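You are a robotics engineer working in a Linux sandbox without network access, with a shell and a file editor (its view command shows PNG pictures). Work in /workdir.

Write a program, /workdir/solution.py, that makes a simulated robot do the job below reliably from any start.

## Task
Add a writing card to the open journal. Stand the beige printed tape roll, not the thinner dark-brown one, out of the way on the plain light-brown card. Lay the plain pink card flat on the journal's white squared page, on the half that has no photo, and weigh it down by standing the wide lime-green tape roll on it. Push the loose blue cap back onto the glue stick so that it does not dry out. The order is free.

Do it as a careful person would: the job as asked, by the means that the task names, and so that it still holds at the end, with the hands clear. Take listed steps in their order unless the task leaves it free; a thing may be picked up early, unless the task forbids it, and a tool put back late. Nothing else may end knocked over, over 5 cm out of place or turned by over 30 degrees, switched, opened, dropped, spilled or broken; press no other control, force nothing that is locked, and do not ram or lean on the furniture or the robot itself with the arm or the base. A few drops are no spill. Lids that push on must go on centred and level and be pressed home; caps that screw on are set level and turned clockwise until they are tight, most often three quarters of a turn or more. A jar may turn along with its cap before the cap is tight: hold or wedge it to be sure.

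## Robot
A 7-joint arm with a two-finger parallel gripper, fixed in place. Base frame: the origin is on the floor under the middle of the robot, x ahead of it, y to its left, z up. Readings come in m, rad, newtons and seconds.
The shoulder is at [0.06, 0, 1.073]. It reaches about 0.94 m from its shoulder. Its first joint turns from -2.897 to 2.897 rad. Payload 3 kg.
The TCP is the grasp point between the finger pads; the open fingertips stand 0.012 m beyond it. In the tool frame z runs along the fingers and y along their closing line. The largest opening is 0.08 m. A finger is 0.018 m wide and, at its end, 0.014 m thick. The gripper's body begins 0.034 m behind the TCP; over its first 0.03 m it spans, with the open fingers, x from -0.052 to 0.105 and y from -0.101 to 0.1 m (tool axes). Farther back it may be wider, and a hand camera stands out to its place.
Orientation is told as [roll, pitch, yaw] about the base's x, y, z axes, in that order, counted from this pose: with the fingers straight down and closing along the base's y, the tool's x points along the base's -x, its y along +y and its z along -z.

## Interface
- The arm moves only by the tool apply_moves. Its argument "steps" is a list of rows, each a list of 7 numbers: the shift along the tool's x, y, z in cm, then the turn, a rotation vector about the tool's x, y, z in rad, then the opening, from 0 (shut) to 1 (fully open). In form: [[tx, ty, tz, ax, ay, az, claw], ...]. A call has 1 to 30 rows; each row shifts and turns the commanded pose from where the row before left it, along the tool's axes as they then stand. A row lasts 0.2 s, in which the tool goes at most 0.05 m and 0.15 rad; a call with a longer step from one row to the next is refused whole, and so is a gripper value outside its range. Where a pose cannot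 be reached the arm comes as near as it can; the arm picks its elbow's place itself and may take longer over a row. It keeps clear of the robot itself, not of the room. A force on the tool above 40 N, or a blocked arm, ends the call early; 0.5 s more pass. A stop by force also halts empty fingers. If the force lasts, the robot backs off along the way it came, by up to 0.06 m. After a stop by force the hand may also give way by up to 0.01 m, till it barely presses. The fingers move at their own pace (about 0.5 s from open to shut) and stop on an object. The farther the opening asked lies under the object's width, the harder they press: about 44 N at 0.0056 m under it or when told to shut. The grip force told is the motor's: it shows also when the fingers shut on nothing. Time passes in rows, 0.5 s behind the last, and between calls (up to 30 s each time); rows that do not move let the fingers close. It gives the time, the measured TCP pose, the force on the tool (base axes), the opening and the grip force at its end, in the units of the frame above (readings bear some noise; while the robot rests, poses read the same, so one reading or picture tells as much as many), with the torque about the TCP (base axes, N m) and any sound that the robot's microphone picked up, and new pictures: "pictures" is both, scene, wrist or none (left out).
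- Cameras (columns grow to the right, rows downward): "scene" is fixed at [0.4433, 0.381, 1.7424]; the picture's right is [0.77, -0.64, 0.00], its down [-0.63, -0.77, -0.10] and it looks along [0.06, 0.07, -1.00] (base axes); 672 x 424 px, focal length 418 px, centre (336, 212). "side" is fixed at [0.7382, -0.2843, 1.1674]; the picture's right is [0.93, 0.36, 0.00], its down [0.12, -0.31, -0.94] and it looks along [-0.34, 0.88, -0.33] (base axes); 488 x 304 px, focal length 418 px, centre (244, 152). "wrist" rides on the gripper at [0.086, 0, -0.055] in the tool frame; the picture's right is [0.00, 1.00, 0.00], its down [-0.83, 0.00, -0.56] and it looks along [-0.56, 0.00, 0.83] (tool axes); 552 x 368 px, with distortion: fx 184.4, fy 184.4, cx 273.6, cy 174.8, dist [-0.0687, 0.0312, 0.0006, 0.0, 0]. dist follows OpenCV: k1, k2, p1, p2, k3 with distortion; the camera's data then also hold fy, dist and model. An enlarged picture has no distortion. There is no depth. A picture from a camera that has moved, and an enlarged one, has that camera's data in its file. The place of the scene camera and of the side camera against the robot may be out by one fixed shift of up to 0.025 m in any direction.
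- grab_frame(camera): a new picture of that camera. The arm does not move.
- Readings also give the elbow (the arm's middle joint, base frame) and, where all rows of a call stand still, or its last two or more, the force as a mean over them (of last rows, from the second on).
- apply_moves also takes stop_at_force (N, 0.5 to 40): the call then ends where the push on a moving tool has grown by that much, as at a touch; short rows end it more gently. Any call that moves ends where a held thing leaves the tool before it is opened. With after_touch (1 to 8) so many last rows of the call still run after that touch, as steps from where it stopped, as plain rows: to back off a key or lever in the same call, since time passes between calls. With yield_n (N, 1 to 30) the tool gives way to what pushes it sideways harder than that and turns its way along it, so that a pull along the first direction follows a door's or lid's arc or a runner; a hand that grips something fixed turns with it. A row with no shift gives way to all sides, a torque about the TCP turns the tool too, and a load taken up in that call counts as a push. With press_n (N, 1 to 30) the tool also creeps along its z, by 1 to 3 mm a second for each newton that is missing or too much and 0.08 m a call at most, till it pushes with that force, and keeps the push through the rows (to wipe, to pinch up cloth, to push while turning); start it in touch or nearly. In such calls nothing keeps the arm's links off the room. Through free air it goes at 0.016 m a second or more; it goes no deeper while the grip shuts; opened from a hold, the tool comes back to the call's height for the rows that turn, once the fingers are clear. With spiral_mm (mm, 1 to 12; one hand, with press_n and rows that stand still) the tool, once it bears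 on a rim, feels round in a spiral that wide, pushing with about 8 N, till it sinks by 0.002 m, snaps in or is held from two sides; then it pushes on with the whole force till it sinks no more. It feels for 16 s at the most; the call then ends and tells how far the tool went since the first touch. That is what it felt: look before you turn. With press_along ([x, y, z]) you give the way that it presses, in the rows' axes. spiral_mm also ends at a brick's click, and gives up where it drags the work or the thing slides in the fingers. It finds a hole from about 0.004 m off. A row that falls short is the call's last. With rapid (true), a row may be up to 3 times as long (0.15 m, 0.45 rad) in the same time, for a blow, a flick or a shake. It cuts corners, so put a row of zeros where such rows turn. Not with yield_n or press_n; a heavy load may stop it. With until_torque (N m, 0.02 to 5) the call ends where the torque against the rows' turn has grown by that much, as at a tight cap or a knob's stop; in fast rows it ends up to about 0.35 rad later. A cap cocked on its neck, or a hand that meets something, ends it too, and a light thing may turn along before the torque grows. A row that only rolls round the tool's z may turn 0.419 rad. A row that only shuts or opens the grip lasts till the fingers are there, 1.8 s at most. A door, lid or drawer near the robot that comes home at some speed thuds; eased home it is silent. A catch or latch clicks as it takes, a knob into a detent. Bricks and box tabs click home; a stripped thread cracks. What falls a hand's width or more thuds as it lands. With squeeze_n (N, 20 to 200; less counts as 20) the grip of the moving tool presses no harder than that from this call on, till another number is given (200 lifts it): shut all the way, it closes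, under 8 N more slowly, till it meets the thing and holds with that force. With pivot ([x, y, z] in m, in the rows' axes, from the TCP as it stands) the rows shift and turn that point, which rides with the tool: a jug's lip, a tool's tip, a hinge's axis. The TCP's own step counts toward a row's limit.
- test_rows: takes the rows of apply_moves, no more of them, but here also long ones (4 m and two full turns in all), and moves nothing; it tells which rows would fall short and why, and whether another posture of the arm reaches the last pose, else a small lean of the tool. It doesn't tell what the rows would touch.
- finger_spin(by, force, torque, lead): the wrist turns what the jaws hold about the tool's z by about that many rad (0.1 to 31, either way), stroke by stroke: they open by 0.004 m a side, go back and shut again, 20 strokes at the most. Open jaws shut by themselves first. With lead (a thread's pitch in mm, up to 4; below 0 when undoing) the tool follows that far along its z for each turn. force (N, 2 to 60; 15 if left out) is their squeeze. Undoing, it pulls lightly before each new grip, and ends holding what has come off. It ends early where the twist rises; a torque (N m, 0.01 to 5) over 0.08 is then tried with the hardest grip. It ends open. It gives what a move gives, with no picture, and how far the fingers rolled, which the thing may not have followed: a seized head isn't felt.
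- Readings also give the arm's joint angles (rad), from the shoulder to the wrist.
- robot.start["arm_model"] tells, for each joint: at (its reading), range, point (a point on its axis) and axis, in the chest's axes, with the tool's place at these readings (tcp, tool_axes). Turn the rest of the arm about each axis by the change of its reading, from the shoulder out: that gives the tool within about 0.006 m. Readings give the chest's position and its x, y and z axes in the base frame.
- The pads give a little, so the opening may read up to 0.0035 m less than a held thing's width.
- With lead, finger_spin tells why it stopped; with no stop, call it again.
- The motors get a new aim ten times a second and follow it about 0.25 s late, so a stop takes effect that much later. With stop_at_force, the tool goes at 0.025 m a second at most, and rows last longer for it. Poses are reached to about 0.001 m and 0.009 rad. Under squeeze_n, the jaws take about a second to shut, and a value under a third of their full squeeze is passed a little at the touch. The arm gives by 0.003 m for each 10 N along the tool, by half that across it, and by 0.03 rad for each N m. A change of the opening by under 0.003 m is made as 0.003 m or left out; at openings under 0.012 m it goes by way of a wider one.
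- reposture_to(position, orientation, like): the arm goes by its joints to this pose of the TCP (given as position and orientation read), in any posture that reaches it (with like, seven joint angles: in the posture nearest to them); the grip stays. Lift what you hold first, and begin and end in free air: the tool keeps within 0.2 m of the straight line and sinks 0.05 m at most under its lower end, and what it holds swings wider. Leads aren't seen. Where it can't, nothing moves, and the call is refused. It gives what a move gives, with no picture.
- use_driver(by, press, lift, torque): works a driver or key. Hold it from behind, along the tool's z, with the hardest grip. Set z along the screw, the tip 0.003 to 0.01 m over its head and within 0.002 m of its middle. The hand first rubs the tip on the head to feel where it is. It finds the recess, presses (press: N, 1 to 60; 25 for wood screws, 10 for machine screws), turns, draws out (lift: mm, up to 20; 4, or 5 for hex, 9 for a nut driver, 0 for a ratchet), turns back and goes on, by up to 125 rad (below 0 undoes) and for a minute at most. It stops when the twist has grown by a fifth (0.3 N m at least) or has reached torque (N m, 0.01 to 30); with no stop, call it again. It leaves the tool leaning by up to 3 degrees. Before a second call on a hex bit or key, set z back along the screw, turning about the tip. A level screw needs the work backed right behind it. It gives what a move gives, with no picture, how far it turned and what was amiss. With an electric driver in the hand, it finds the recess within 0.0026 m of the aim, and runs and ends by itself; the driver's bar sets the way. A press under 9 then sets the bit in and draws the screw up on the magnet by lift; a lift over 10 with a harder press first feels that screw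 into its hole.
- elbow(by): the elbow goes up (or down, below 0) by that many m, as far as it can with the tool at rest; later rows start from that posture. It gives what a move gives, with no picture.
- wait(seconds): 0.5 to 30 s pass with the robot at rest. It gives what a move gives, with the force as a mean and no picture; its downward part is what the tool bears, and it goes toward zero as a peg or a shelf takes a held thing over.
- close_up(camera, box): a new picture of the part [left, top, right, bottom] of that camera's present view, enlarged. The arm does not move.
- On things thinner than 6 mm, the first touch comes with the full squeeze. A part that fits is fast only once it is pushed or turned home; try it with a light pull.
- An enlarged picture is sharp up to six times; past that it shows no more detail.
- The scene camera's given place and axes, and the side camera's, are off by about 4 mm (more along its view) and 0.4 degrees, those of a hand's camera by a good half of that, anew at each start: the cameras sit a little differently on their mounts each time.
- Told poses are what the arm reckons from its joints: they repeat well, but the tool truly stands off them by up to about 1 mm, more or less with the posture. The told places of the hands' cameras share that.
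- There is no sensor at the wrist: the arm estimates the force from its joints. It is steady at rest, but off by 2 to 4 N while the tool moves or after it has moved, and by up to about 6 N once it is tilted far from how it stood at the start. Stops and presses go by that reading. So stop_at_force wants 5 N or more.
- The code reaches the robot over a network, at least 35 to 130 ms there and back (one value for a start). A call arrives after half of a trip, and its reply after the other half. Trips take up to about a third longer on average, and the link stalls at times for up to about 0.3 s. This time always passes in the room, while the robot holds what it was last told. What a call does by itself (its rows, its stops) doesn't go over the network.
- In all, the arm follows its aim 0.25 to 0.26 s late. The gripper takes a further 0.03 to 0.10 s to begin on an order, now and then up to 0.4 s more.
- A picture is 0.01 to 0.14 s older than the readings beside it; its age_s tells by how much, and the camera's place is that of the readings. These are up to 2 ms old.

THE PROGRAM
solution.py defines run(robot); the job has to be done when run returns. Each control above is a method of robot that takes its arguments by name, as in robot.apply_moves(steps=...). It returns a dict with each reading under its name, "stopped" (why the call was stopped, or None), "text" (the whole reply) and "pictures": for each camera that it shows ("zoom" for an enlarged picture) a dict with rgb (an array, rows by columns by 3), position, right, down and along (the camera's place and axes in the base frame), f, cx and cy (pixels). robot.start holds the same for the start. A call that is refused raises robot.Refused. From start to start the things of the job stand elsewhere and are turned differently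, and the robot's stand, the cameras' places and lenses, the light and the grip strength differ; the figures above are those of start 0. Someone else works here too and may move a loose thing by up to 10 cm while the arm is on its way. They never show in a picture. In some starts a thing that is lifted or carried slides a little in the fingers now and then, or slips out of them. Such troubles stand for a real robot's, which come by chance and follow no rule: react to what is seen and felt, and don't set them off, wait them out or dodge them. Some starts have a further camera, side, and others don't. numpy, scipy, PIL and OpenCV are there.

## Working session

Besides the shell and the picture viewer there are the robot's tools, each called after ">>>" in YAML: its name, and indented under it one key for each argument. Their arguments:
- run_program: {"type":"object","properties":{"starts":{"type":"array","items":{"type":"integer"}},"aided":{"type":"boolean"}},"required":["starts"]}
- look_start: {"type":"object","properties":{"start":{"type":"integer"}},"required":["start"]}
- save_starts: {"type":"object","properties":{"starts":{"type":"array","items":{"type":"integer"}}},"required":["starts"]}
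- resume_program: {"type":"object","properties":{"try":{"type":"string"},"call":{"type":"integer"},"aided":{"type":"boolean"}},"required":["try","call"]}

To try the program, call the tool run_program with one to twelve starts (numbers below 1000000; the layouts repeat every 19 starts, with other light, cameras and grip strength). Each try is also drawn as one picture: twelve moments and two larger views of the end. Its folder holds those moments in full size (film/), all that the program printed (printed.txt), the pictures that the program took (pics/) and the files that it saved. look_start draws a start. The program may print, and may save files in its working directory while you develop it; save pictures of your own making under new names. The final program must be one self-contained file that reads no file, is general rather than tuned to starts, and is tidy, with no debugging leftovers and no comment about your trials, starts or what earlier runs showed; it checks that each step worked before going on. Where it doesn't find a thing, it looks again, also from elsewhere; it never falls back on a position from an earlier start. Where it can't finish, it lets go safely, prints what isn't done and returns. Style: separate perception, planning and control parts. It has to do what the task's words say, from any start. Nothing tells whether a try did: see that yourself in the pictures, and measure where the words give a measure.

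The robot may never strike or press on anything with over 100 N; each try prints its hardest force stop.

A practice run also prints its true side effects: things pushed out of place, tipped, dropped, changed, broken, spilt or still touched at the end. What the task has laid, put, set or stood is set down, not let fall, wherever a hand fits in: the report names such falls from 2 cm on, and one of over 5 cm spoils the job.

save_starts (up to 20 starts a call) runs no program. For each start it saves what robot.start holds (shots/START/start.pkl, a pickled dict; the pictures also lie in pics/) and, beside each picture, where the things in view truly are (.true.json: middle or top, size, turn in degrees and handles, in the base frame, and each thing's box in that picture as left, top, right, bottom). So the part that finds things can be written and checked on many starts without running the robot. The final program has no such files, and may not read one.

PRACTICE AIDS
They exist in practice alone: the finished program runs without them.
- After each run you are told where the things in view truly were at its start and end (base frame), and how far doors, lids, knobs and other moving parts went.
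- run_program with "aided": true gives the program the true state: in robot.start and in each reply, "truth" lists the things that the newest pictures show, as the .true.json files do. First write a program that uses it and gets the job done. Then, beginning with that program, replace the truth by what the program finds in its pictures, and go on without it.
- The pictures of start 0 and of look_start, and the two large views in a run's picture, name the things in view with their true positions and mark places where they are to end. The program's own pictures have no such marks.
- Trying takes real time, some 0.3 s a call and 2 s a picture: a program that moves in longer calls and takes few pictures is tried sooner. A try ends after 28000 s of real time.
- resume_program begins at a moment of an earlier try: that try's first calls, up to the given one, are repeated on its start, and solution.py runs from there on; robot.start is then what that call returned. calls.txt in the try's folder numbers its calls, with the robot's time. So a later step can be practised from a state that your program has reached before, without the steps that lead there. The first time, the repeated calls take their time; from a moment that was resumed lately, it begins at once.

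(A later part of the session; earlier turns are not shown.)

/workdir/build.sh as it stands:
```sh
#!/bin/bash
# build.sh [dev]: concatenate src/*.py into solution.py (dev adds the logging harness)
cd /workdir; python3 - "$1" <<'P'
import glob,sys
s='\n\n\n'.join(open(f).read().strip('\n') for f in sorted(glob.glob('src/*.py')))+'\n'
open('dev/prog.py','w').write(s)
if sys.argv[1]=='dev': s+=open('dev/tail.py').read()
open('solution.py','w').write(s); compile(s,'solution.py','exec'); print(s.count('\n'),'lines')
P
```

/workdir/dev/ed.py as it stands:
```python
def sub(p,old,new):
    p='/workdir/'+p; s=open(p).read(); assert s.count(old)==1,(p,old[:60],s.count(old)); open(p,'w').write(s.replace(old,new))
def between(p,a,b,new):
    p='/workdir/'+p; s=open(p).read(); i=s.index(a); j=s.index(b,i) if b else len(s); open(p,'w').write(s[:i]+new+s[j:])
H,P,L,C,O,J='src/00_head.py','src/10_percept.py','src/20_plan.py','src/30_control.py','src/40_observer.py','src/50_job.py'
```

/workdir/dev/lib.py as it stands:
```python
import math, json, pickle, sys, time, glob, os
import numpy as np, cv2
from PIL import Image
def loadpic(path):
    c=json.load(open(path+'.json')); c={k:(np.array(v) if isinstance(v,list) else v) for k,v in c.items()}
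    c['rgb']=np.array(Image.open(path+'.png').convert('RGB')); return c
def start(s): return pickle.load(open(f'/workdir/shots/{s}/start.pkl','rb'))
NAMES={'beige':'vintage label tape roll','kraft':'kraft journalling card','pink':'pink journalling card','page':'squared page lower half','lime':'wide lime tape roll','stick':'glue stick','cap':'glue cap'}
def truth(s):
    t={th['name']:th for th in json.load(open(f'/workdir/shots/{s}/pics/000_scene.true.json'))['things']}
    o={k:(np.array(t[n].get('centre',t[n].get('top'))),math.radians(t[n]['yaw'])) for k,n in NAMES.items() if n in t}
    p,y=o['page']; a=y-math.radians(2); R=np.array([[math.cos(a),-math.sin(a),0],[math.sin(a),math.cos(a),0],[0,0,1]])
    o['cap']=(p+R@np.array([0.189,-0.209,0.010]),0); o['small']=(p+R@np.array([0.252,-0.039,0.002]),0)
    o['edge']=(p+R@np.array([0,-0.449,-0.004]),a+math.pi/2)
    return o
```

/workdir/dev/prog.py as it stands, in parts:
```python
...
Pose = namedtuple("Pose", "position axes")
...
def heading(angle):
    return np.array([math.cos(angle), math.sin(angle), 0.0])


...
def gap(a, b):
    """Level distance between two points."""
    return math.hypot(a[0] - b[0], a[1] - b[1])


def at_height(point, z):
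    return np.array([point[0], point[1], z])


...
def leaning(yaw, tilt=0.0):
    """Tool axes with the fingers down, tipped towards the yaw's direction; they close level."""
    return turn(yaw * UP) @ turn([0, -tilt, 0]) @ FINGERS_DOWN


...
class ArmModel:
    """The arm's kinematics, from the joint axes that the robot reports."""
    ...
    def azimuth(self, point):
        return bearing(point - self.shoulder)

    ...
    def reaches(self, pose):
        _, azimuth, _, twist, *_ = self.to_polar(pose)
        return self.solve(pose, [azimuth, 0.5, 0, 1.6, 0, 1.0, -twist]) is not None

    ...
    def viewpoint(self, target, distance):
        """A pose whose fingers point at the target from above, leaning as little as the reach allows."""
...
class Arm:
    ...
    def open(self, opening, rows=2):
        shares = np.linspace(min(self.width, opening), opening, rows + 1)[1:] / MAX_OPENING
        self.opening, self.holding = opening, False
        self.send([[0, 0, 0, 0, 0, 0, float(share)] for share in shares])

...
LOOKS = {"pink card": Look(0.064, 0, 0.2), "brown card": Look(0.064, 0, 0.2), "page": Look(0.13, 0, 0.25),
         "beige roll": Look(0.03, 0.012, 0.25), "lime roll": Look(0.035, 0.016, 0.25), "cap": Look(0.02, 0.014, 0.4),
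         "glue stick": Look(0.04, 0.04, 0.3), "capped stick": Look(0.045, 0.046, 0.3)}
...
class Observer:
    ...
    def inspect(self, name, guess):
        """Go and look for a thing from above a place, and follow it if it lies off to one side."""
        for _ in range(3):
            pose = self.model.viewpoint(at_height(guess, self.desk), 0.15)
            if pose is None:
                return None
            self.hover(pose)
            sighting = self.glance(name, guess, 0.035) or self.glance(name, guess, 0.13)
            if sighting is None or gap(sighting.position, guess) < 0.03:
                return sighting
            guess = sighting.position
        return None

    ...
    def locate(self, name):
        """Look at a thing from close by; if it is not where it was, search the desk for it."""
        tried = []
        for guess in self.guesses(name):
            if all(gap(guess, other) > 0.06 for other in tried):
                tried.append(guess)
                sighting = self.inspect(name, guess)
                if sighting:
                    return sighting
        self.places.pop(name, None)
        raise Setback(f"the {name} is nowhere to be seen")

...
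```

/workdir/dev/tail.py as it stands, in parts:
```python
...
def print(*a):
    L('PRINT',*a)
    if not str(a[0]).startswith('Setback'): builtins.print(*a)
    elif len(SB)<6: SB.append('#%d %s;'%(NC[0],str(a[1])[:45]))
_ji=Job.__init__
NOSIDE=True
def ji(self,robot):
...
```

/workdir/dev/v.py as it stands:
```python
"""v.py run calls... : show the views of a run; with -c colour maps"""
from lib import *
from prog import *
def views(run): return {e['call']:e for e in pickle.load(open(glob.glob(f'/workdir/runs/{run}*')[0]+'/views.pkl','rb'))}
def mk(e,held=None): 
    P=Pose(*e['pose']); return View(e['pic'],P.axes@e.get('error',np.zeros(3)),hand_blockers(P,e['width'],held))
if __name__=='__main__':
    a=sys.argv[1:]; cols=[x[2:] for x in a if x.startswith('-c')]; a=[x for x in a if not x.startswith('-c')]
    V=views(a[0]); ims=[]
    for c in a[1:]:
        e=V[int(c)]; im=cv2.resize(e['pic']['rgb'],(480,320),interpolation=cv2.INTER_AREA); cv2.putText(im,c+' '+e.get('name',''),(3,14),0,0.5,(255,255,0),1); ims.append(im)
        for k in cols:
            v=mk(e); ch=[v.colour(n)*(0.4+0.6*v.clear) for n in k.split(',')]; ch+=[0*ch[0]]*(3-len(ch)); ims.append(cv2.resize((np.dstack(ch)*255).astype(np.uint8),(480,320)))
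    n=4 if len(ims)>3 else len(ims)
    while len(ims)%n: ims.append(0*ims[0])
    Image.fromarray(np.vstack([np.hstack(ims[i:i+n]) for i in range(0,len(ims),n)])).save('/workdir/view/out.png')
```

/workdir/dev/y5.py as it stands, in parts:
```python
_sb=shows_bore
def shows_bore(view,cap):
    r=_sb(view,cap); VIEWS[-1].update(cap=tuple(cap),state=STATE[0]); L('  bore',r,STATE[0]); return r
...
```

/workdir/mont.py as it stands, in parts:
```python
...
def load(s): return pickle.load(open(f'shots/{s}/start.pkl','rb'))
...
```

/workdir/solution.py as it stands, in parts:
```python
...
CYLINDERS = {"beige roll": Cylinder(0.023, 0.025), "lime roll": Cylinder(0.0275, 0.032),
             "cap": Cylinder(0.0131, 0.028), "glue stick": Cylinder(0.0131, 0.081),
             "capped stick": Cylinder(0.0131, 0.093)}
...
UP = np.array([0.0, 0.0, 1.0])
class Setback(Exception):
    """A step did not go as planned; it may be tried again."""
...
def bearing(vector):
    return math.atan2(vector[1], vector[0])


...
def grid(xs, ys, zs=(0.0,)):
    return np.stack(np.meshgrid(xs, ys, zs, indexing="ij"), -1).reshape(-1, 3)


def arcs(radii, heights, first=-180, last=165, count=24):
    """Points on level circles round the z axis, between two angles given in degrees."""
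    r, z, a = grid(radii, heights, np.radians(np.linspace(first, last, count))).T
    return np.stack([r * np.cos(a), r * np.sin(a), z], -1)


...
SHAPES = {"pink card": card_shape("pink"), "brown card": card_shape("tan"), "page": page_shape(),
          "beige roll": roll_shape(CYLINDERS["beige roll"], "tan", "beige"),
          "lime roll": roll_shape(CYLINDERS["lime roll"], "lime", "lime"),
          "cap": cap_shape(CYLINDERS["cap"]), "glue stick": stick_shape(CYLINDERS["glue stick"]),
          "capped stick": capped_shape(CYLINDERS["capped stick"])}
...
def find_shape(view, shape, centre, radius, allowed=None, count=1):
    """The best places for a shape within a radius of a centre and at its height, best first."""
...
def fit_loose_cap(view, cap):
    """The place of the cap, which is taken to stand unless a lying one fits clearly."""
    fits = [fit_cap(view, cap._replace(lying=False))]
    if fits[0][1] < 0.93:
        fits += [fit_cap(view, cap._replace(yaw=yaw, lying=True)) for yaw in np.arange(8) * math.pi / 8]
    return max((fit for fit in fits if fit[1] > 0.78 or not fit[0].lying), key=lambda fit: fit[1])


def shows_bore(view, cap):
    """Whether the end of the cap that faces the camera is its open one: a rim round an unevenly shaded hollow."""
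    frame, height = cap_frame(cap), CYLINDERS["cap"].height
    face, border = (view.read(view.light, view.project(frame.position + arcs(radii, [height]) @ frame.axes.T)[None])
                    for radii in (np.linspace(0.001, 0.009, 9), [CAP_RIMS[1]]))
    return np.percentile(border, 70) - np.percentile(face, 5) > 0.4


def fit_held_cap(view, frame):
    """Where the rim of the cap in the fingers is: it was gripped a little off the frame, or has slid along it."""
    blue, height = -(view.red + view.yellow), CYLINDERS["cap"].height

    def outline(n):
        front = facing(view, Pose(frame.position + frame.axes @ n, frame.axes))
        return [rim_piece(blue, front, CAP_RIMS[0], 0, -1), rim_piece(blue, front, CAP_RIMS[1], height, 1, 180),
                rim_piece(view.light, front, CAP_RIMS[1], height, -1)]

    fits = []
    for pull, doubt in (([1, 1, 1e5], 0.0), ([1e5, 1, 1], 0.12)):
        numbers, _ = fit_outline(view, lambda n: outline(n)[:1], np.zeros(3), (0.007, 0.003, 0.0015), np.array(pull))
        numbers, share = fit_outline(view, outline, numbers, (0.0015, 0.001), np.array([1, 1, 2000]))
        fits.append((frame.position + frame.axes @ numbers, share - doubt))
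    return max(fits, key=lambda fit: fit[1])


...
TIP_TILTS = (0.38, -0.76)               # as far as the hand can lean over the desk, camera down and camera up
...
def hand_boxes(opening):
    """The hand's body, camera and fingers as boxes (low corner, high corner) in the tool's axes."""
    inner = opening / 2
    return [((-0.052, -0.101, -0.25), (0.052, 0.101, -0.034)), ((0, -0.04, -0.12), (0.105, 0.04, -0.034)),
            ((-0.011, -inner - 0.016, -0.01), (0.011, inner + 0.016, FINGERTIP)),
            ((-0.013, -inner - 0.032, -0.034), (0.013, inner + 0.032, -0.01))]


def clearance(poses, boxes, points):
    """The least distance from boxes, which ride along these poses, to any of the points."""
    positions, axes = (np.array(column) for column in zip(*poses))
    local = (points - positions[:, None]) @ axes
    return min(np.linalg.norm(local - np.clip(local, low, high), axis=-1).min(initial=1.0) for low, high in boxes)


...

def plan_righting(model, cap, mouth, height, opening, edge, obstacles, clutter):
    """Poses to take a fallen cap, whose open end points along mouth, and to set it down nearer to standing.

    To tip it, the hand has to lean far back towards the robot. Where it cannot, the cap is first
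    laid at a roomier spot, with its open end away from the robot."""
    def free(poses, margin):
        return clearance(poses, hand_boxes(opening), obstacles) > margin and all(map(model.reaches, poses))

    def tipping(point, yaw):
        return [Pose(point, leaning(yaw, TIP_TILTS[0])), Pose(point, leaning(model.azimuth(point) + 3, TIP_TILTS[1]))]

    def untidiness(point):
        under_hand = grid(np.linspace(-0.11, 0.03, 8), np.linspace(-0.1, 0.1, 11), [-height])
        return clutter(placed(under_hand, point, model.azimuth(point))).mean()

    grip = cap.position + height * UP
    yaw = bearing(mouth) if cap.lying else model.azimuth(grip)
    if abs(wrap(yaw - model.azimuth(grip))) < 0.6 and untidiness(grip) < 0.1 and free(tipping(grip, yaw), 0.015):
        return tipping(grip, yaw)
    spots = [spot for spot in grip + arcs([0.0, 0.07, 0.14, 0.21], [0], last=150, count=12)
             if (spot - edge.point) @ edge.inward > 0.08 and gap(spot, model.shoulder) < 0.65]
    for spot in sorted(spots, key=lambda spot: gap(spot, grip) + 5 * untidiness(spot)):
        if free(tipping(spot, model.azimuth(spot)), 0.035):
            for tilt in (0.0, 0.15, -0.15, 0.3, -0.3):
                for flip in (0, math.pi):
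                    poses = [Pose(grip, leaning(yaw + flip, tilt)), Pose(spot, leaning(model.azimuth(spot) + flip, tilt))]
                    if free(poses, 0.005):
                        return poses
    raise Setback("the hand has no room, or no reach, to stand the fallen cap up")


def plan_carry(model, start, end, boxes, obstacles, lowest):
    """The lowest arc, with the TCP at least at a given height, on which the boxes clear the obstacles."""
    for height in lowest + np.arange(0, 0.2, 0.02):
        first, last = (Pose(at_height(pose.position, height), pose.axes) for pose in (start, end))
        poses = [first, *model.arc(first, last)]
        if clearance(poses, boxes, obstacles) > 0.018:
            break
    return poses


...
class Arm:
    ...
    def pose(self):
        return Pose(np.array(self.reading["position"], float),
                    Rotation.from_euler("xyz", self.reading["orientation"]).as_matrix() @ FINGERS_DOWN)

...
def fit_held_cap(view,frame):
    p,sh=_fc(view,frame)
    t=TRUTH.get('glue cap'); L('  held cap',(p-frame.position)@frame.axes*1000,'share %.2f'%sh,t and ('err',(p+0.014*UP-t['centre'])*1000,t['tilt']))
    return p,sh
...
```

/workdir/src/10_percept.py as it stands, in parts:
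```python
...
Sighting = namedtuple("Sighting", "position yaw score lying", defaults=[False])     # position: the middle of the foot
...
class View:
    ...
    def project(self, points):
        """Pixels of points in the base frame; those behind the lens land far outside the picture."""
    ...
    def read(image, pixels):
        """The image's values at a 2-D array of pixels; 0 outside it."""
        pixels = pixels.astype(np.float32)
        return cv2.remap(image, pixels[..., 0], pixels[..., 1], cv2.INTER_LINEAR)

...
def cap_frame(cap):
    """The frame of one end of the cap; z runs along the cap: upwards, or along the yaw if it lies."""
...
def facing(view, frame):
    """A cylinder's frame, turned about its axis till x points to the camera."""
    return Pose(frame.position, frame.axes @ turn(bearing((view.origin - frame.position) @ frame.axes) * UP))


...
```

View /workdir/view/out.png

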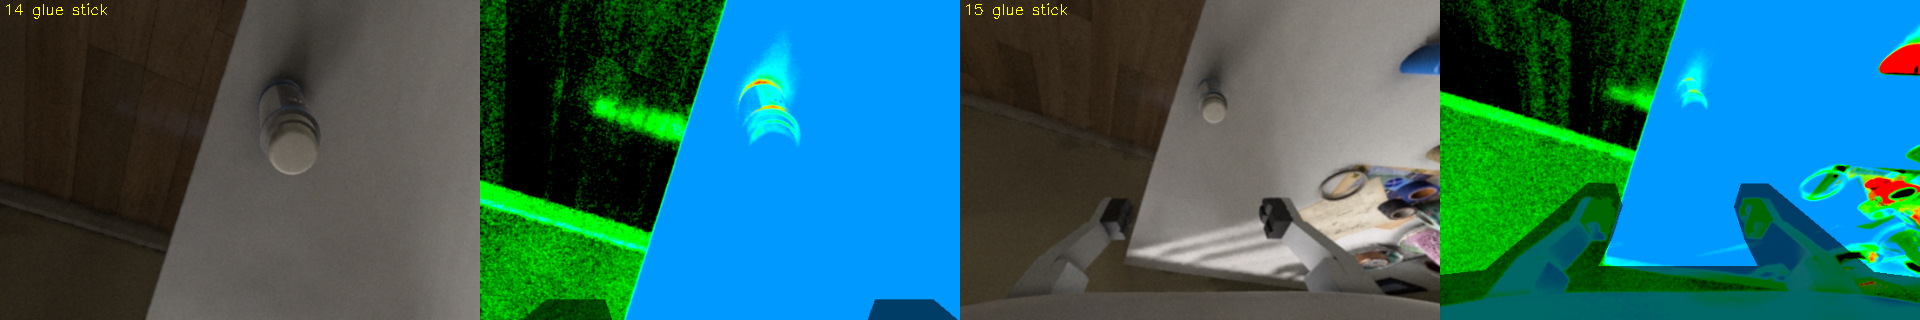

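```bash
cd /workdir && PYTHONPATH=dev python3 - <<'E'
from ed import *
sub(O,"pose = self.model.viewpoint(at_height(guess, self.desk), 0.15)","back = LOOKS[name].height * heading(self.model.azimuth(guess))      # the flank of a tall thing has to show\n            pose = self.model.viewpoint(at_height(guess - back, self.desk), 0.15)")
sub(O,"if all(gap(guess, other) > 0.06 for other in tried):","if all(gap(guess, other) > 0.025 for other in tried):")
E
./build.sh dev; cd dev; python3 - <<'E'
from lib import *
from prog import *
st=pickle.load(open('/workdir/shots/11/start.pkl','rb')); m=ArmModel(st); print(m.limits)
for r in (0.45,0.5,0.55,0.6,0.65,0.7,0.75,0.8,0.85):
    p=at_height(m.shoulder+r*heading(0.7),0.77)
    print(r,[m.reaches(Pose(p,leaning(0.7+tw,t))) for tw,t in ((0,0.38),(3,-0.76),(2.5,-0.76),(2,-0.76),(0,-0.76),(3,0.38),(1.5,-0.76),(-1.5,-0.76),(1.5,0.38),(-1.5,0.38))])
E
```

```text
1728 lines
[[-2.86234  2.86234]
 [-1.72788  1.72788]
 [-2.86234  2.86234]
 [ 0.10472  3.03687]
 [-2.86234  2.86234]
 [-0.57596  3.12414]
 [-3.64774  2.07694]]
0.45 [True, False, False, True, True, True, True, True, True, False]
0.5 [True, False, False, True, True, True, True, True, True, False]
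0.55 [True, False, True, True, True, True, True, True, True, False]
0.6 [True, False, True, True, True, True, True, True, True, True]
0.65 [True, False, True, True, False, True, True, True, True, True]
0.7 [True, True, True, True, False, False, True, True, True, True]
0.75 [True, True, True, True, False, False, False, False, True, True]
0.8 [True, True, True, True, False, False, False, False, False, False]
0.85 [False, True, True, False, False, False, False, False, False, False]
```

```bash
cd /workdir && PYTHONPATH=dev python3 - <<'E'
from ed import *
between(L,"def plan_righting(","def plan_carry(",'''def plan_righting(model, cap, mouth, height, opening, edge, obstacles, clutter):
    """Poses to take a fallen cap, whose open end points along mouth, and to set it down nearer to standing.

    To tip it, the hand has to lean far. Where it cannot, the cap is first laid at a roomier
    spot, with its open end away from the robot."""
    body = grid(np.linspace(-0.05, 0.1, 11), np.linspace(-0.1, 0.1, 11), [-0.034, -0.07, -0.1])

    def free(pose, margin):
        points = pose.position + body @ pose.axes.T
        low = points[points[:, 2] < cap.position[2] + 0.04]
        return clearance([pose], hand_boxes(opening), obstacles) > margin and model.reaches(pose) \\
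            and not (len(low) and clutter(at_height(low.T, cap.position[2] + 0 * low[:, 2]).T[None]).mean() > 0.1)

    def tipping(point, yaw, margin):
        take = Pose(point, leaning(yaw, TIP_TILTS[0]))
        puts = [Pose(point, leaning(model.azimuth(point) + twist, TIP_TILTS[1])) for twist in (3, 2.5, 2, 0, 1.5, -1.5)]
        return free(take, margin) and next(((take, put) for put in puts if free(put, margin)), None)

    def shifting(spot):
        pairs = [(Pose(grip, leaning(yaw + flip, tilt)), Pose(spot, leaning(model.azimuth(spot) + flip, tilt)))
                 for tilt in (0.0, 0.15, -0.15, 0.3, -0.3) for flip in (0, math.pi)]
        return (spot - edge.point) @ edge.inward > 0.08 and tipping(spot, model.azimuth(spot), 0.035) \\
            and next((pair for pair in pairs if all(free(pose, 0.005) for pose in pair)), None)

    grip = cap.position + height * UP
    yaw = bearing(mouth) if cap.lying else model.azimuth(grip)
    spots = grip + arcs([0.0, 0.07, 0.14, 0.21], [0], last=150, count=12)[11:]
    poses = tipping(grip, yaw, 0.015) or next(filter(None, map(shifting, spots)), None)
    if poses is None:
        raise Setback("the hand has no room, or no reach, to stand the fallen cap up")
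    return poses


''')
sub(L,"clutter(at_height(low.T, cap.position[2] + 0 * low[:, 2]).T[None]).mean() > 0.1)","clutter(low[None] * [1, 1, 0] + cap.position[2] * UP).mean() > 0.1)")
E
./build.sh dev; (cat solution.py | sed 's/^NOSIDE=True/NOSIDE=False/'; cat dev/y5.py) > s.tmp && mv s.tmp solution.py
```

```text
1730 lines
```

>>> run_program:
  starts: [220,221]
  aided: true

```text
start 220: the program ran to its end; ended at 332 s after 166 calls; force stops 0; side effects: none; picture: runs/030_start220/film.png
truly, at the start (base frame, m): vintage label tape roll middle [0.44, 0.679, 0.767], turned 4.0 degrees; kraft journalling card middle [0.243, 0.448, 0.75], turned -141.0 degrees; pink journalling card middle [0.354, 0.379, 0.75], turned -8.0 degrees; squared page lower half top [0.421, 0.699, 0.754], turned 2.0 degrees; wide lime tape roll middle [0.159, 0.731, 0.766], turned 157.0 degrees; glue stick middle [0.725, 0.286, 0.79], turned -111.0 degrees; glue cap middle [0.61, 0.49, 0.764], turned 0.0 degrees; bead page marker middle [0.471, 0.642, 0.755], turned to 0.4 degrees (shut -100.0, open 100.0); bead page marker middle [0.487, 0.643, 0.755], turned to 0.4 degrees (shut -100.0, open 100.0); pen cap middle [0.11, 0.549, 0.756], turned 2.0 degrees
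truly, at the end (base frame, m): vintage label tape roll middle [0.44, 0.679, 0.767], turned 4.0 degrees; kraft journalling card middle [0.243, 0.448, 0.75], turned -141.0 degrees; pink journalling card middle [0.354, 0.379, 0.75], turned -8.0 degrees; squared page lower half top [0.421, 0.699, 0.754], turned 2.0 degrees; wide lime tape roll middle [0.159, 0.731, 0.766], turned 157.0 degrees; glue stick middle [0.725, 0.286, 0.79], turned -111.0 degrees; glue cap middle [0.596, 0.47, 0.764], turned 33.0 degrees; bead page marker middle [0.487, 0.643, 0.755], turned to 0.4 degrees (shut -100.0, open 100.0); small kraft tape roll middle [0.673, 0.66, 0.756], turned -78.0 degrees; bead page marker middle [0.471, 0.642, 0.755], turned to 0.4 degrees (shut -100.0, open 100.0); double-sided tape roll middle [0.788, 0.588, 0.754], turned -93.0 degrees; playground photo middle [0.758, 0.661, 0.751], its own corners [[0.73, 0.599, 0.751], [0.806, 0.613, 0.751], [0.785, 0.723, 0.751], [0.71, 0.709, 0.751]], 100% lying open; black tape roll middle [0.667, 0.719, 0.756], turned -125.0 degrees; botanical book page middle [0.778, 0.658, 0.75], its own corners [[0.74, 0.57, 0.75], [0.858, 0.605, 0.75], [0.816, 0.747, 0.75], [0.698, 0.712, 0.75]], 100% lying open; navy tape roll middle [0.744, 0.715, 0.757], turned 16.0 degrees; tea-stained page middle [0.52, 0.758, 0.756], turned to -0.0 degrees (shut 0.0, open 180.0)
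truly, parts that move: bead page marker turns from -100 (shut) to 100 (open) degrees: 0.4 at the start, 0.4 to 0.4 on the way, 0.4 at the end; bead page marker turns from -100 (shut) to 100 (open) degrees: 0.4 at the start, 0.4 to 0.4 on the way, 0.4 at the end; squared page turns from 0 (shut) to 180 (open) degrees: 180 at the start, 180 to 180 on the way, 180 at the end; journal front cover turns from 0 (shut) to 180 (open) degrees: 180 at the start, 180 to 180 on the way, 180 at the end; checked page turns from 0 (shut) to 180 (open) degrees: -0 at the start, -0 to -0 on the way, -0 at the end; tea-stained page turns from 0 (shut) to 180 (open) degrees: -0 at the start, -0 to -0 on the way, -0 at the end; blue page turns from 0 (shut) to 180 (open) degrees: -0 at the start, -0 to -0 on the way, -0 at the end
ok [ 0.8  0.5 -0. ] True; ok [-0.7 -0.7  0. ] True; ok [0. 0. 1.] False; ok [-0.8 -0.6  0. ] True; ok [ 0.8  0.7 -0. ] True; ok [-0. -0. -1.] False; [0. 0. 1.]

start 221: the program ran to its end; ended at 132 s after 75 calls; force stops 0; side effects: glue stick/cap tipped; picture: runs/030_start221/film.png
truly, at the start (base frame, m): vintage label tape roll middle [0.4, 0.698, 0.767], turned -172.0 degrees; kraft journalling card middle [0.258, 0.447, 0.75], turned -95.0 degrees; pink journalling card middle [0.352, 0.417, 0.75], turned 179.0 degrees; squared page lower half top [0.421, 0.699, 0.754], turned 2.0 degrees; wide lime tape roll middle [0.159, 0.731, 0.766], turned 157.0 degrees; glue stick middle [0.53, 0.357, 0.79], turned 154.0 degrees; glue cap middle [0.61, 0.49, 0.764], turned 0.0 degrees; bead page marker middle [0.471, 0.642, 0.755], turned to 0.4 degrees (shut -100.0, open 100.0); bead page marker middle [0.487, 0.643, 0.755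], turned to 0.4 degrees (shut -100.0, open 100.0); pen cap middle [0.11, 0.549, 0.756], turned 2.0 degrees; black journal pen middle [0.056, 0.547, 0.755], turned 2.0 degrees
truly, at the end (base frame, m): vintage label tape roll middle [0.4, 0.698, 0.767], turned -172.0 degrees; kraft journalling card middle [0.258, 0.447, 0.75], turned -95.0 degrees; pink journalling card middle [0.352, 0.417, 0.75], turned 179.0 degrees; squared page lower half top [0.421, 0.699, 0.754], turned 2.0 degrees; wide lime tape roll middle [0.159, 0.731, 0.766], turned 157.0 degrees; glue stick middle [0.53, 0.357, 0.79], turned 154.0 degrees; glue cap middle [0.685, 0.494, 0.763], turned 120.0 degrees; double-sided tape roll middle [0.788, 0.588, 0.754], turned -93.0 degrees; small kraft tape roll middle [0.673, 0.66, 0.756], turned -78.0 degrees; playground photo middle [0.758, 0.661, 0.751], its own corners [[0.73, 0.599, 0.751], [0.806, 0.613, 0.751], [0.785, 0.723, 0.751], [0.71, 0.709, 0.751]], 100% lying open; botanical book page middle [0.778, 0.658, 0.75], its own corners [[0.74, 0.57, 0.75], [0.858, 0.605, 0.75], [0.816, 0.747, 0.75], [0.698, 0.712, 0.75]], 100% lying open; black tape roll middle [0.667, 0.719, 0.756], turned -125.0 degrees; navy tape roll middle [0.744, 0.715, 0.757], turned 16.0 degrees; bead page marker middle [0.487, 0.643, 0.755], turned to 0.4 degrees (shut -100.0, open 100.0); poem page middle [0.856, 0.685, 0.751], its own corners [[0.745, 0.633, 0.751], [0.885, 0.566, 0.75], [0.965, 0.737, 0.763], [0.828, 0.805, 0.75]], 100% lying open; charcoal tape roll middle [0.792, 0.732, 0.761], turned 63.0 degrees
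truly, parts that move: bead page marker turns from -100 (shut) to 100 (open) degrees: 0.4 at the start, 0.4 to 0.4 on the way, 0.4 at the end; bead page marker turns from -100 (shut) to 100 (open) degrees: 0.4 at the start, 0.4 to 0.4 on the way, 0.4 at the end; squared page turns from 0 (shut) to 180 (open) degrees: 180 at the start, 180 to 180 on the way, 180 at the end; journal front cover turns from 0 (shut) to 180 (open) degrees: 180 at the start, 180 to 180 on the way, 180 at the end; checked page turns from 0 (shut) to 180 (open) degrees: -0 at the start, -0 to -0 on the way, -0 at the end; tea-stained page turns from 0 (shut) to 180 (open) degrees: -0 at the start, -0 to -0 on the way, -0 at the end; blue page turns from 0 (shut) to 180 (open) degrees: -0 at the start, -0 to -0 on the way, -0 at the end; bead page marker turns from -100 (shut) to 100 (open) degrees: 0.4 at the start, 0.4 to 0.4 on the way, 0.4 at the end
WRONG [-0. -0. -1.] False; WRONG [ 0.9  0.5 -0. ] True; WRONG SB the hand has no room, or no reach, to stand the fallen cap up
```

```bash
cd /workdir/dev && cat > t34.py <<'E'
from v import *
ims=[]
for run in sys.argv[1:]:
  for c,e in views(run).items():
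    if 'cap' not in e: continue
    v=mk(e); cap=Sighting(*e['cap']); fr=cap_frame(cap); st=-UP if isinstance(e['state'],str) else np.array(e['state']); op=st@fr.axes[:,2]>0
    f=facing(v,fr); g=np.linspace(-0.016,0.016,150); pts=f.position+grid(g,g,[0.028])@f.axes.T
    px=v.project(pts).reshape(150,150,2).astype(np.float32); im=cv2.remap(v.rgb,px[...,0],px[...,1],1); im=np.clip(im*(110/np.percentile(im[30:120,30:120,2],90)),0,255).astype(np.uint8)
    rd=lambda I,radii:v.read(I,v.project(fr.position+arcs(radii,[0.028])@fr.axes.T).reshape(len(radii),24,2))
    face=rd(v.light,np.linspace(0.001,0.009,9)); bl=rd(-(v.red+v.yellow),np.linspace(0.001,0.009,9)); prof=rd(v.light,np.linspace(0.009,0.0125,8))
    step=np.median(prof[3:].max(0)-prof[0]); 
    print(run[-3:],c,'OPEN ' if op else 'shut ','ly' if cap.lying else 'st','face %.2f range %.2f blue %.2f'%(np.median(face),np.ptp(np.percentile(face,[5,95])),np.median(bl)),'step %.2f'%step,np.round(np.median(prof-prof[0],1),2))
    cv2.putText(im,'%d %s'%(c,'O' if op else 's'),(3,14),0,0.5,(255,255,0),1); ims.append(im)
while len(ims)%12: ims.append(0*ims[0])
Image.fromarray(np.vstack([np.hstack(ims[i:i+12]) for i in range(0,len(ims),12)])).save('/workdir/view/out.png')
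E
python3 t34.py 030_start220 030_start221; grep -E "PLAN|TRUE" ../runs/030_start221/log.txt | cut -c1-170
```

```text
220 28 shut  st face -0.67 range 0.13 blue 1.75 step 0.26 [ 0.    0.    0.01  0.01  0.02  0.06 -0.08  0.25]
220 30 shut  st face -0.67 range 0.12 blue 1.75 step 0.25 [ 0.    0.01 -0.    0.01  0.    0.02 -0.08  0.19]
220 54 OPEN  ly face -1.32 range 0.51 blue 2.87 step 1.17 [0.   0.03 0.07 0.2  0.75 0.87 1.03 1.17]
220 76 shut  ly face -0.39 range 0.11 blue 1.77 step 0.20 [ 0.   -0.   -0.01 -0.   -0.    0.04  0.17  0.2 ]
220 99 OPEN  st face -2.20 range 0.77 blue 1.05 step 1.77 [0.   0.01 0.07 0.2  0.75 1.26 1.42 1.75]
220 122 shut  ly face -0.39 range 0.09 blue 1.82 step 0.22 [ 0.    0.01  0.01  0.   -0.    0.05  0.17  0.22]
220 144 OPEN  ly face -1.32 range 0.64 blue 2.80 step 1.08 [0.   0.01 0.08 0.13 0.6  0.74 1.03 1.08]
220 166 shut  st face -0.70 range 0.11 blue 1.86 step 0.22 [ 0.    0.01 -0.    0.01 -0.01  0.04 -0.05  0.22]
221 28 shut  st face -0.71 range 0.13 blue 1.91 step 0.23 [ 0.   -0.   -0.01 -0.   -0.01  0.05  0.01  0.18]
221 30 shut  st face -0.71 range 0.13 blue 1.91 step 0.25 [0.   0.01 0.   0.01 0.   0.03 0.   0.16]
221 50 shut  st face -0.66 range 0.09 blue 1.76 step 0.20 [ 0.    0.    0.01  0.01  0.    0.02 -0.04  0.2 ]
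221 75 shut  ly face -1.44 range 0.25 blue 1.71 step 0.20 [ 0.    0.    0.01 -0.01  0.01  0.06  0.15  0.13]
PLAN [ 0.7363  0.7251  0.7701  0.      0.     -0.15  ] [ 0.79    0.6663  0.7701  0.     -0.     -0.15  ] mouth [-0. -0. -1.] seen [0. 0. 1.]
   TRUE glue cap [0.61, 0.489, 0.794] -10.0 0
   TRUE glue cap [0.683, 0.49, 0.795] -13.0 0
   TRUE glue cap [0.682, 0.49, 0.782] -13.0 0
   TRUE glue cap [0.681, 0.489, 0.769] -13.0 0
   TRUE glue cap [0.681, 0.489, 0.764] -13.0 0
PLAN [ 0.7905  0.6645  0.7701  0.     -0.     -0.38  ] [ 0.7905  0.6645  0.7701  3.     -0.1073 -0.7524] mouth [-0. -0. -1.] seen [0. 0. 1.]
   TRUE glue cap [0.682, 0.488, 0.793] -14.0 0
   TRUE glue cap [0.686, 0.49, 0.798] 138.0 65
   TRUE glue cap [0.686, 0.49, 0.784] 138.0 65
   TRUE glue cap [0.686, 0.49, 0.772] 138.0 65
   TRUE glue cap [0.686, 0.49, 0.768] 138.0 65
   TRUE glue cap [0.685, 0.494, 0.763] 120.0 90
```

View /workdir/view/out.png

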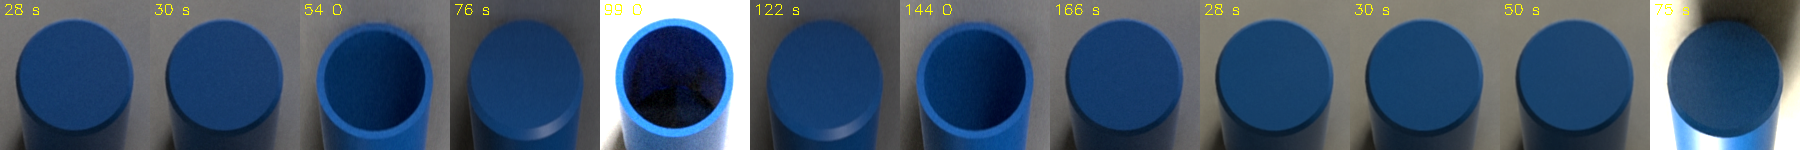

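```bash
cd /workdir && PYTHONPATH=dev python3 - <<'E'
from ed import *
between(P,"def shows_bore(","def fit_held_cap(",'''def shows_bore(view, cap):
    """Whether the end of the cap that faces the camera is its open one: a bright rim round a darker hollow."""
    frame = cap_frame(cap)
    rings = frame.position + arcs([0.009, 0.0116], [CYLINDERS["cap"].height]) @ frame.axes.T
    hollow, border = view.read(view.light, view.project(rings).reshape(2, -1, 2))
    return np.median(border - hollow) > 0.25


''')
sub(L,'''        return (spot - edge.point) @ edge.inward > 0.08 and tipping(spot, model.azimuth(spot), 0.035) \\
            and next(''','''        return (spot - edge.point) @ edge.inward > 0.08 and gap(spot, model.shoulder) < 0.72 \\
            and tipping(spot, model.azimuth(spot), 0.035) \\
            and next(''')
E
./build.sh dev; cd dev; python3 - <<'E'
from v import *
V=views('027_start210')
for c in (219,221,225,227,233,236,242,245,247,284,311,320,323,325,335,339,341,156,158,153):
    e=V[c]; v=mk(e); f=find_shape(v,SHAPES['cap'],at_height(e['near'],0.7507),e['radius'])[0]; cap,sh=fit_loose_cap(v,f)
    fr=cap_frame(cap); h,b=v.read(v.light,v.project(fr.position+arcs([0.009,0.0116],[0.028])@fr.axes.T).reshape(2,-1,2)); print(c,'O' if c in(245,247,323,325,335) else 's',cap.lying,'%.2f'%np.median(b-h),end=' | ')
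E
cd ..; (cat solution.py | sed 's/^NOSIDE=True/NOSIDE=False/'; cat dev/y5.py) > s.tmp && mv s.tmp solution.py
```

```text
1731 lines
219 s True 0.05 | 221 s True 0.02 | 225 s True 0.10 | 227 s True 0.12 | 233 s True 0.06 | 236 s True 0.04 | 242 s True 0.04 | 245 O True 0.72 | 247 O True 1.12 | 284 s True 0.05 | 311 s True 0.07 | 320 s True 0.09 | 323 O True 0.70 | 325 O True 0.67 | 335 O True 1.00 | 339 s True 0.10 | 341 s True 0.13 | 156 s False 0.05 | 158 s False 0.20 | 153 s False 0.02 | 
```

>>> run_program:
  starts: [221,222,233,237]
  aided: true

```text
start 221: the program ran to its end; ended at 190 s after 106 calls; force stops 0; side effects: glue stick/cap tipped; picture: runs/031_start221/film.png
truly, at the start (base frame, m): vintage label tape roll middle [0.4, 0.698, 0.767], turned -172.0 degrees; kraft journalling card middle [0.258, 0.447, 0.75], turned -95.0 degrees; pink journalling card middle [0.352, 0.417, 0.75], turned 179.0 degrees; squared page lower half top [0.421, 0.699, 0.754], turned 2.0 degrees; wide lime tape roll middle [0.159, 0.731, 0.766], turned 157.0 degrees; glue stick middle [0.53, 0.357, 0.79], turned 154.0 degrees; glue cap middle [0.61, 0.49, 0.764], turned 0.0 degrees; bead page marker middle [0.471, 0.642, 0.755], turned to 0.4 degrees (shut -100.0, open 100.0); bead page marker middle [0.487, 0.643, 0.755], turned to 0.4 degrees (shut -100.0, open 100.0); pen cap middle [0.11, 0.549, 0.756], turned 2.0 degrees; black journal pen middle [0.056, 0.547, 0.755], turned 2.0 degrees
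truly, at the end (base frame, m): vintage label tape roll middle [0.4, 0.698, 0.767], turned -172.0 degrees; kraft journalling card middle [0.258, 0.447, 0.75], turned -95.0 degrees; pink journalling card middle [0.352, 0.417, 0.75], turned 179.0 degrees; squared page lower half top [0.421, 0.699, 0.754], turned 2.0 degrees; wide lime tape roll middle [0.159, 0.731, 0.766], turned 157.0 degrees; glue stick middle [0.53, 0.357, 0.79], turned 154.0 degrees; glue cap middle [0.472, 0.577, 0.764], turned 145.0 degrees; bead page marker middle [0.487, 0.643, 0.755], turned to 0.4 degrees (shut -100.0, open 100.0); bead page marker middle [0.471, 0.642, 0.755], turned to 0.4 degrees (shut -100.0, open 100.0); checked page middle [0.518, 0.758, 0.757], turned to -0.0 degrees (shut 0.0, open 180.0); tea-stained page middle [0.52, 0.758, 0.756], turned to -0.0 degrees (shut 0.0, open 180.0); blue page middle [0.522, 0.759, 0.755], turned to -0.0 degrees (shut 0.0, open 180.0); journal middle [0.524, 0.759, 0.752], turned 2.0 degrees; small kraft tape roll middle [0.673, 0.66, 0.756], turned -78.0 degrees; squared page middle [0.421, 0.755, 0.754], turned to 180.0 degrees (shut 0.0, open 180.0); journal front cover middle [0.42, 0.755, 0.752], turned to 180.0 degrees (shut 0.0, open 180.0)
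truly, parts that move: bead page marker turns from -100 (shut) to 100 (open) degrees: 0.4 at the start, 0.4 to 0.4 on the way, 0.4 at the end; bead page marker turns from -100 (shut) to 100 (open) degrees: 0.4 at the start, 0.4 to 0.4 on the way, 0.4 at the end; squared page turns from 0 (shut) to 180 (open) degrees: 180 at the start, 180 to 180 on the way, 180 at the end; journal front cover turns from 0 (shut) to 180 (open) degrees: 180 at the start, 180 to 180 on the way, 180 at the end; checked page turns from 0 (shut) to 180 (open) degrees: -0 at the start, -0 to -0 on the way, -0 at the end; tea-stained page turns from 0 (shut) to 180 (open) degrees: -0 at the start, -0 to -0 on the way, -0 at the end; blue page turns from 0 (shut) to 180 (open) degrees: -0 at the start, -0 to -0 on the way, -0 at the end
ok [-0. -0. -1.] False; ok [ 0.7  0.7 -0. ] True; ok [-0.6 -0.8  0. ] True; ok SB it slipped out of the fingers

start 222: the program ran to its end; ended at 134 s after 80 calls; force stops 0; side effects: glue stick tipped; glue stick/cap tipped; glue stick was pushed out of place; picture: runs/031_start222/film.png
truly, at the start (base frame, m): vintage label tape roll middle [0.689, -0.349, 0.767], turned 79.0 degrees; kraft journalling card middle [0.44, -0.197, 0.75], turned 116.0 degrees; pink journalling card middle [0.314, -0.337, 0.75], turned 58.0 degrees; squared page lower half top [0.699, -0.371, 0.754], turned -88.0 degrees; wide lime tape roll middle [0.731, -0.109, 0.766], turned 67.0 degrees; glue stick middle [0.404, -0.423, 0.79], turned 107.0 degrees; pen cap middle [0.549, -0.06, 0.756], turned -88.0 degrees; bead page marker middle [0.642, -0.421, 0.755], turned to 0.4 degrees (shut -100.0, open 100.0); glue cap middle [0.49, -0.56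, 0.764], turned -90.0 degrees; bead page marker middle [0.643, -0.438, 0.755], turned to 0.4 degrees (shut -100.0, open 100.0); black journal pen middle [0.547, -0.006, 0.755], turned -88.0 degrees
truly, at the end (base frame, m): vintage label tape roll middle [0.689, -0.349, 0.767], turned 79.0 degrees; kraft journalling card middle [0.44, -0.197, 0.75], turned 116.0 degrees; pink journalling card middle [0.314, -0.337, 0.75], turned 57.0 degrees; squared page lower half top [0.699, -0.371, 0.754], turned -88.0 degrees; wide lime tape roll middle [0.731, -0.109, 0.766], turned 67.0 degrees; glue stick middle [0.442, -0.434, 0.763], turned 74.0 degrees; glue cap middle [0.392, -0.692, 0.763], turned -9.0 degrees; double-sided tape roll middle [0.588, -0.738, 0.754], turned 177.0 degrees; small kraft tape roll middle [0.66, -0.623, 0.756], turned -168.0 degrees; playground photo middle [0.661, -0.708, 0.751], its own corners [[0.599, -0.681, 0.751], [0.613, -0.756, 0.751], [0.723, -0.735, 0.751], [0.709, -0.66, 0.751]], 100% lying open; botanical book page middle [0.658, -0.728, 0.75], its own corners [[0.57, -0.69, 0.75], [0.605, -0.808, 0.75], [0.747, -0.766, 0.75], [0.712, -0.648, 0.75]], 100% lying open; bead page marker middle [0.643, -0.438, 0.755], turned to 0.4 degrees (shut -100.0, open 100.0); black tape roll middle [0.719, -0.617, 0.756], turned 145.0 degrees; bead page marker middle [0.642, -0.421, 0.755], turned to 0.4 degrees (shut -100.0, open 100.0); poem page middle [0.685, -0.806, 0.751], its own corners [[0.633, -0.695, 0.751], [0.566, -0.835, 0.75], [0.737, -0.915, 0.763], [0.805, -0.778, 0.75]], 100% lying open; narrow pink tape roll middle [0.776, -0.596, 0.767], turned 98.0 degrees
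truly, parts that move: bead page marker turns from -100 (shut) to 100 (open) degrees: 0.4 at the start, 0.4 to 0.4 on the way, 0.4 at the end; bead page marker turns from -100 (shut) to 100 (open) degrees: 0.4 at the start, 0.4 to 0.4 on the way, 0.4 at the end; squared page turns from 0 (shut) to 180 (open) degrees: 180 at the start, 180 to 180 on the way, 180 at the end; journal front cover turns from 0 (shut) to 180 (open) degrees: 180 at the start, 180 to 180 on the way, 180 at the end; checked page turns from 0 (shut) to 180 (open) degrees: -0 at the start, -0 to -0 on the way, -0 at the end; tea-stained page turns from 0 (shut) to 180 (open) degrees: -0 at the start, -0 to -0 on the way, -0 at the end; blue page turns from 0 (shut) to 180 (open) degrees: -0 at the start, -0 to -0 on the way, -0 at the end
ok [-0. -0. -1.] False; ok [ 0.3 -0.9 -0. ] True; ok SB it slipped out of the fingers

start 233: the program ran to its end; ended at 80 s after 46 calls; force stops 0; side effects: glue stick/cap tipped; picture: runs/031_start233/film.png
truly, at the start (base frame, m): vintage label tape roll middle [0.412, 0.708, 0.767], turned -35.0 degrees; kraft journalling card middle [0.241, 0.489, 0.75], turned -21.0 degrees; pink journalling card middle [0.383, 0.389, 0.75], turned 48.0 degrees; squared page lower half top [0.421, 0.699, 0.754], turned 2.0 degrees; wide lime tape roll middle [0.159, 0.731, 0.766], turned 157.0 degrees; glue stick middle [0.632, 0.278, 0.79], turned -156.0 degrees
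truly, at the end (base frame, m): vintage label tape roll middle [0.412, 0.708, 0.767], turned -35.0 degrees; kraft journalling card middle [0.241, 0.489, 0.75], turned -21.0 degrees; pink journalling card middle [0.383, 0.389, 0.75], turned 47.0 degrees; squared page lower half top [0.421, 0.699, 0.754], turned 2.0 degrees; wide lime tape roll middle [0.159, 0.731, 0.766], turned 157.0 degrees; glue stick middle [0.632, 0.278, 0.79], turned -156.0 degrees; glue cap middle [0.616, 0.492, 0.763], turned 121.0 degrees; small kraft tape roll middle [0.673, 0.66, 0.756], turned -78.0 degrees; bead page marker middle [0.487, 0.643, 0.755], turned to 0.4 degrees (shut -100.0, open 100.0); bead page marker middle [0.471, 0.642, 0.755], turned to 0.4 degrees (shut -100.0, open 100.0); double-sided tape roll middle [0.788, 0.588, 0.754], turned -93.0 degrees; playground photo middle [0.758, 0.661, 0.751], its own corners [[0.73, 0.599, 0.751], [0.806, 0.613, 0.751], [0.785, 0.723, 0.751], [0.71, 0.709, 0.751]], 100% lying open; black tape roll middle [0.667, 0.719, 0.756], turned -125.0 degrees; botanical book page middle [0.778, 0.658, 0.75], its own corners [[0.74, 0.57, 0.75], [0.858, 0.605, 0.75], [0.816, 0.747, 0.75], [0.698, 0.712, 0.75]], 100% lying open; navy tape roll middle [0.744, 0.715, 0.757], turned 16.0 degrees; blue page middle [0.522, 0.759, 0.755], turned to -0.0 degrees (shut 0.0, open 180.0)
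truly, parts that move: bead page marker turns from -100 (shut) to 100 (open) degrees: 0.4 at the start, 0.4 to 0.4 on the way, 0.4 at the end; bead page marker turns from -100 (shut) to 100 (open) degrees: 0.4 at the start, 0.4 to 0.4 on the way, 0.4 at the end; squared page turns from 0 (shut) to 180 (open) degrees: 180 at the start, 180 to 180 on the way, 180 at the end; journal front cover turns from 0 (shut) to 180 (open) degrees: 180 at the start, 180 to 180 on the way, 180 at the end; checked page turns from 0 (shut) to 180 (open) degrees: -0 at the start, -0 to -0 on the way, -0 at the end; tea-stained page turns from 0 (shut) to 180 (open) degrees: -0 at the start, -0 to -0 on the way, -0 at the end; blue page turns from 0 (shut) to 180 (open) degrees: -0 at the start, -0 to -0 on the way, -0 at the end
ok SB the arm fell short of its aim

start 237: the program ran to its end; ended at 321 s after 162 calls; force stops 0; side effects: none; picture: runs/031_start237/film.png
truly, at the start (base frame, m): vintage label tape roll middle [0.598, 0.552, 0.767], turned 152.0 degrees; kraft journalling card middle [0.228, 0.457, 0.75], turned -107.0 degrees; pink journalling card middle [0.327, 0.315, 0.75], turned 86.0 degrees; squared page lower half top [0.58, 0.55, 0.754], turned -43.0 degrees; wide lime tape roll middle [0.417, 0.758, 0.766], turned 112.0 degrees; glue stick middle [0.637, -0.063, 0.79], turned -111.0 degrees; glue cap middle [0.566, 0.269, 0.764], turned -45.0 degrees; double-sided tape roll middle [0.761, 0.212, 0.754], turned -138.0 degrees; small kraft tape roll middle [0.731, 0.344, 0.756], turned -123.0 degrees
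truly, at the end (base frame, m): vintage label tape roll middle [0.598, 0.552, 0.767], turned 152.0 degrees; kraft journalling card middle [0.228, 0.457, 0.75], turned -107.0 degrees; pink journalling card middle [0.353, 0.235, 0.75], turned 86.0 degrees; squared page lower half top [0.58, 0.55, 0.754], turned -43.0 degrees; wide lime tape roll middle [0.417, 0.758, 0.766], turned 112.0 degrees; glue stick middle [0.637, -0.063, 0.79], turned -111.0 degrees; glue cap middle [0.531, 0.271, 0.764], turned -7.0 degrees; bead page marker middle [0.587, 0.464, 0.755], turned to 0.4 degrees (shut -100.0, open 100.0); bead page marker middle [0.575, 0.474, 0.755], turned to 0.4 degrees (shut -100.0, open 100.0); small kraft tape roll middle [0.731, 0.344, 0.756], turned -123.0 degrees; double-sided tape roll middle [0.761, 0.212, 0.754], turned -138.0 degrees; playground photo middle [0.791, 0.285, 0.751], its own corners [[0.728, 0.261, 0.751], [0.791, 0.218, 0.751], [0.854, 0.31, 0.751], [0.791, 0.353, 0.751]], 100% lying open; black tape roll middle [0.768, 0.39, 0.756], turned -170.0 degrees; botanical book page middle [0.804, 0.269, 0.75], its own corners [[0.714, 0.233, 0.75], [0.822, 0.175, 0.75], [0.893, 0.305, 0.75], [0.785, 0.363, 0.75]], 100% lying open; navy tape roll middle [0.82, 0.333, 0.757], turned -29.0 degrees; tea-stained page middle [0.692, 0.522, 0.756], turned to -0.0 degrees (shut 0.0, open 180.0)
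truly, parts that move: bead page marker turns from -100 (shut) to 100 (open) degrees: 0.4 at the start, 0.4 to 0.4 on the way, 0.4 at the end; squared page turns from 0 (shut) to 180 (open) degrees: 180 at the start, 180 to 180 on the way, 180 at the end; journal front cover turns from 0 (shut) to 180 (open) degrees: 180 at the start, 180 to 180 on the way, 180 at the end; checked page turns from 0 (shut) to 180 (open) degrees: -0 at the start, -0 to -0 on the way, -0 at the end; tea-stained page turns from 0 (shut) to 180 (open) degrees: -0 at the start, -0 to -0 on the way, -0 at the end; blue page turns from 0 (shut) to 180 (open) degrees: -0 at the start, -0 to -0 on the way, -0 at the end; bead page marker turns from -100 (shut) to 100 (open) degrees: 0.4 at the start, 0.4 to 0.4 on the way, 0.4 at the end; bead page marker turns from -100 (shut) to 100 (open) degrees: 0.4 at the start, 0.4 to 0.4 on the way, 0.4 at the end
ok [ 1.  -0.2 -0. ] True; ok [0. 0. 1.] False; ok [-1.   0.1  0. ] True; ok [0. 0. 1.] False; ok [-1.   0.2  0. ] True; ok [-0. -0. -1.] False; [-0. -0. -1.]
```

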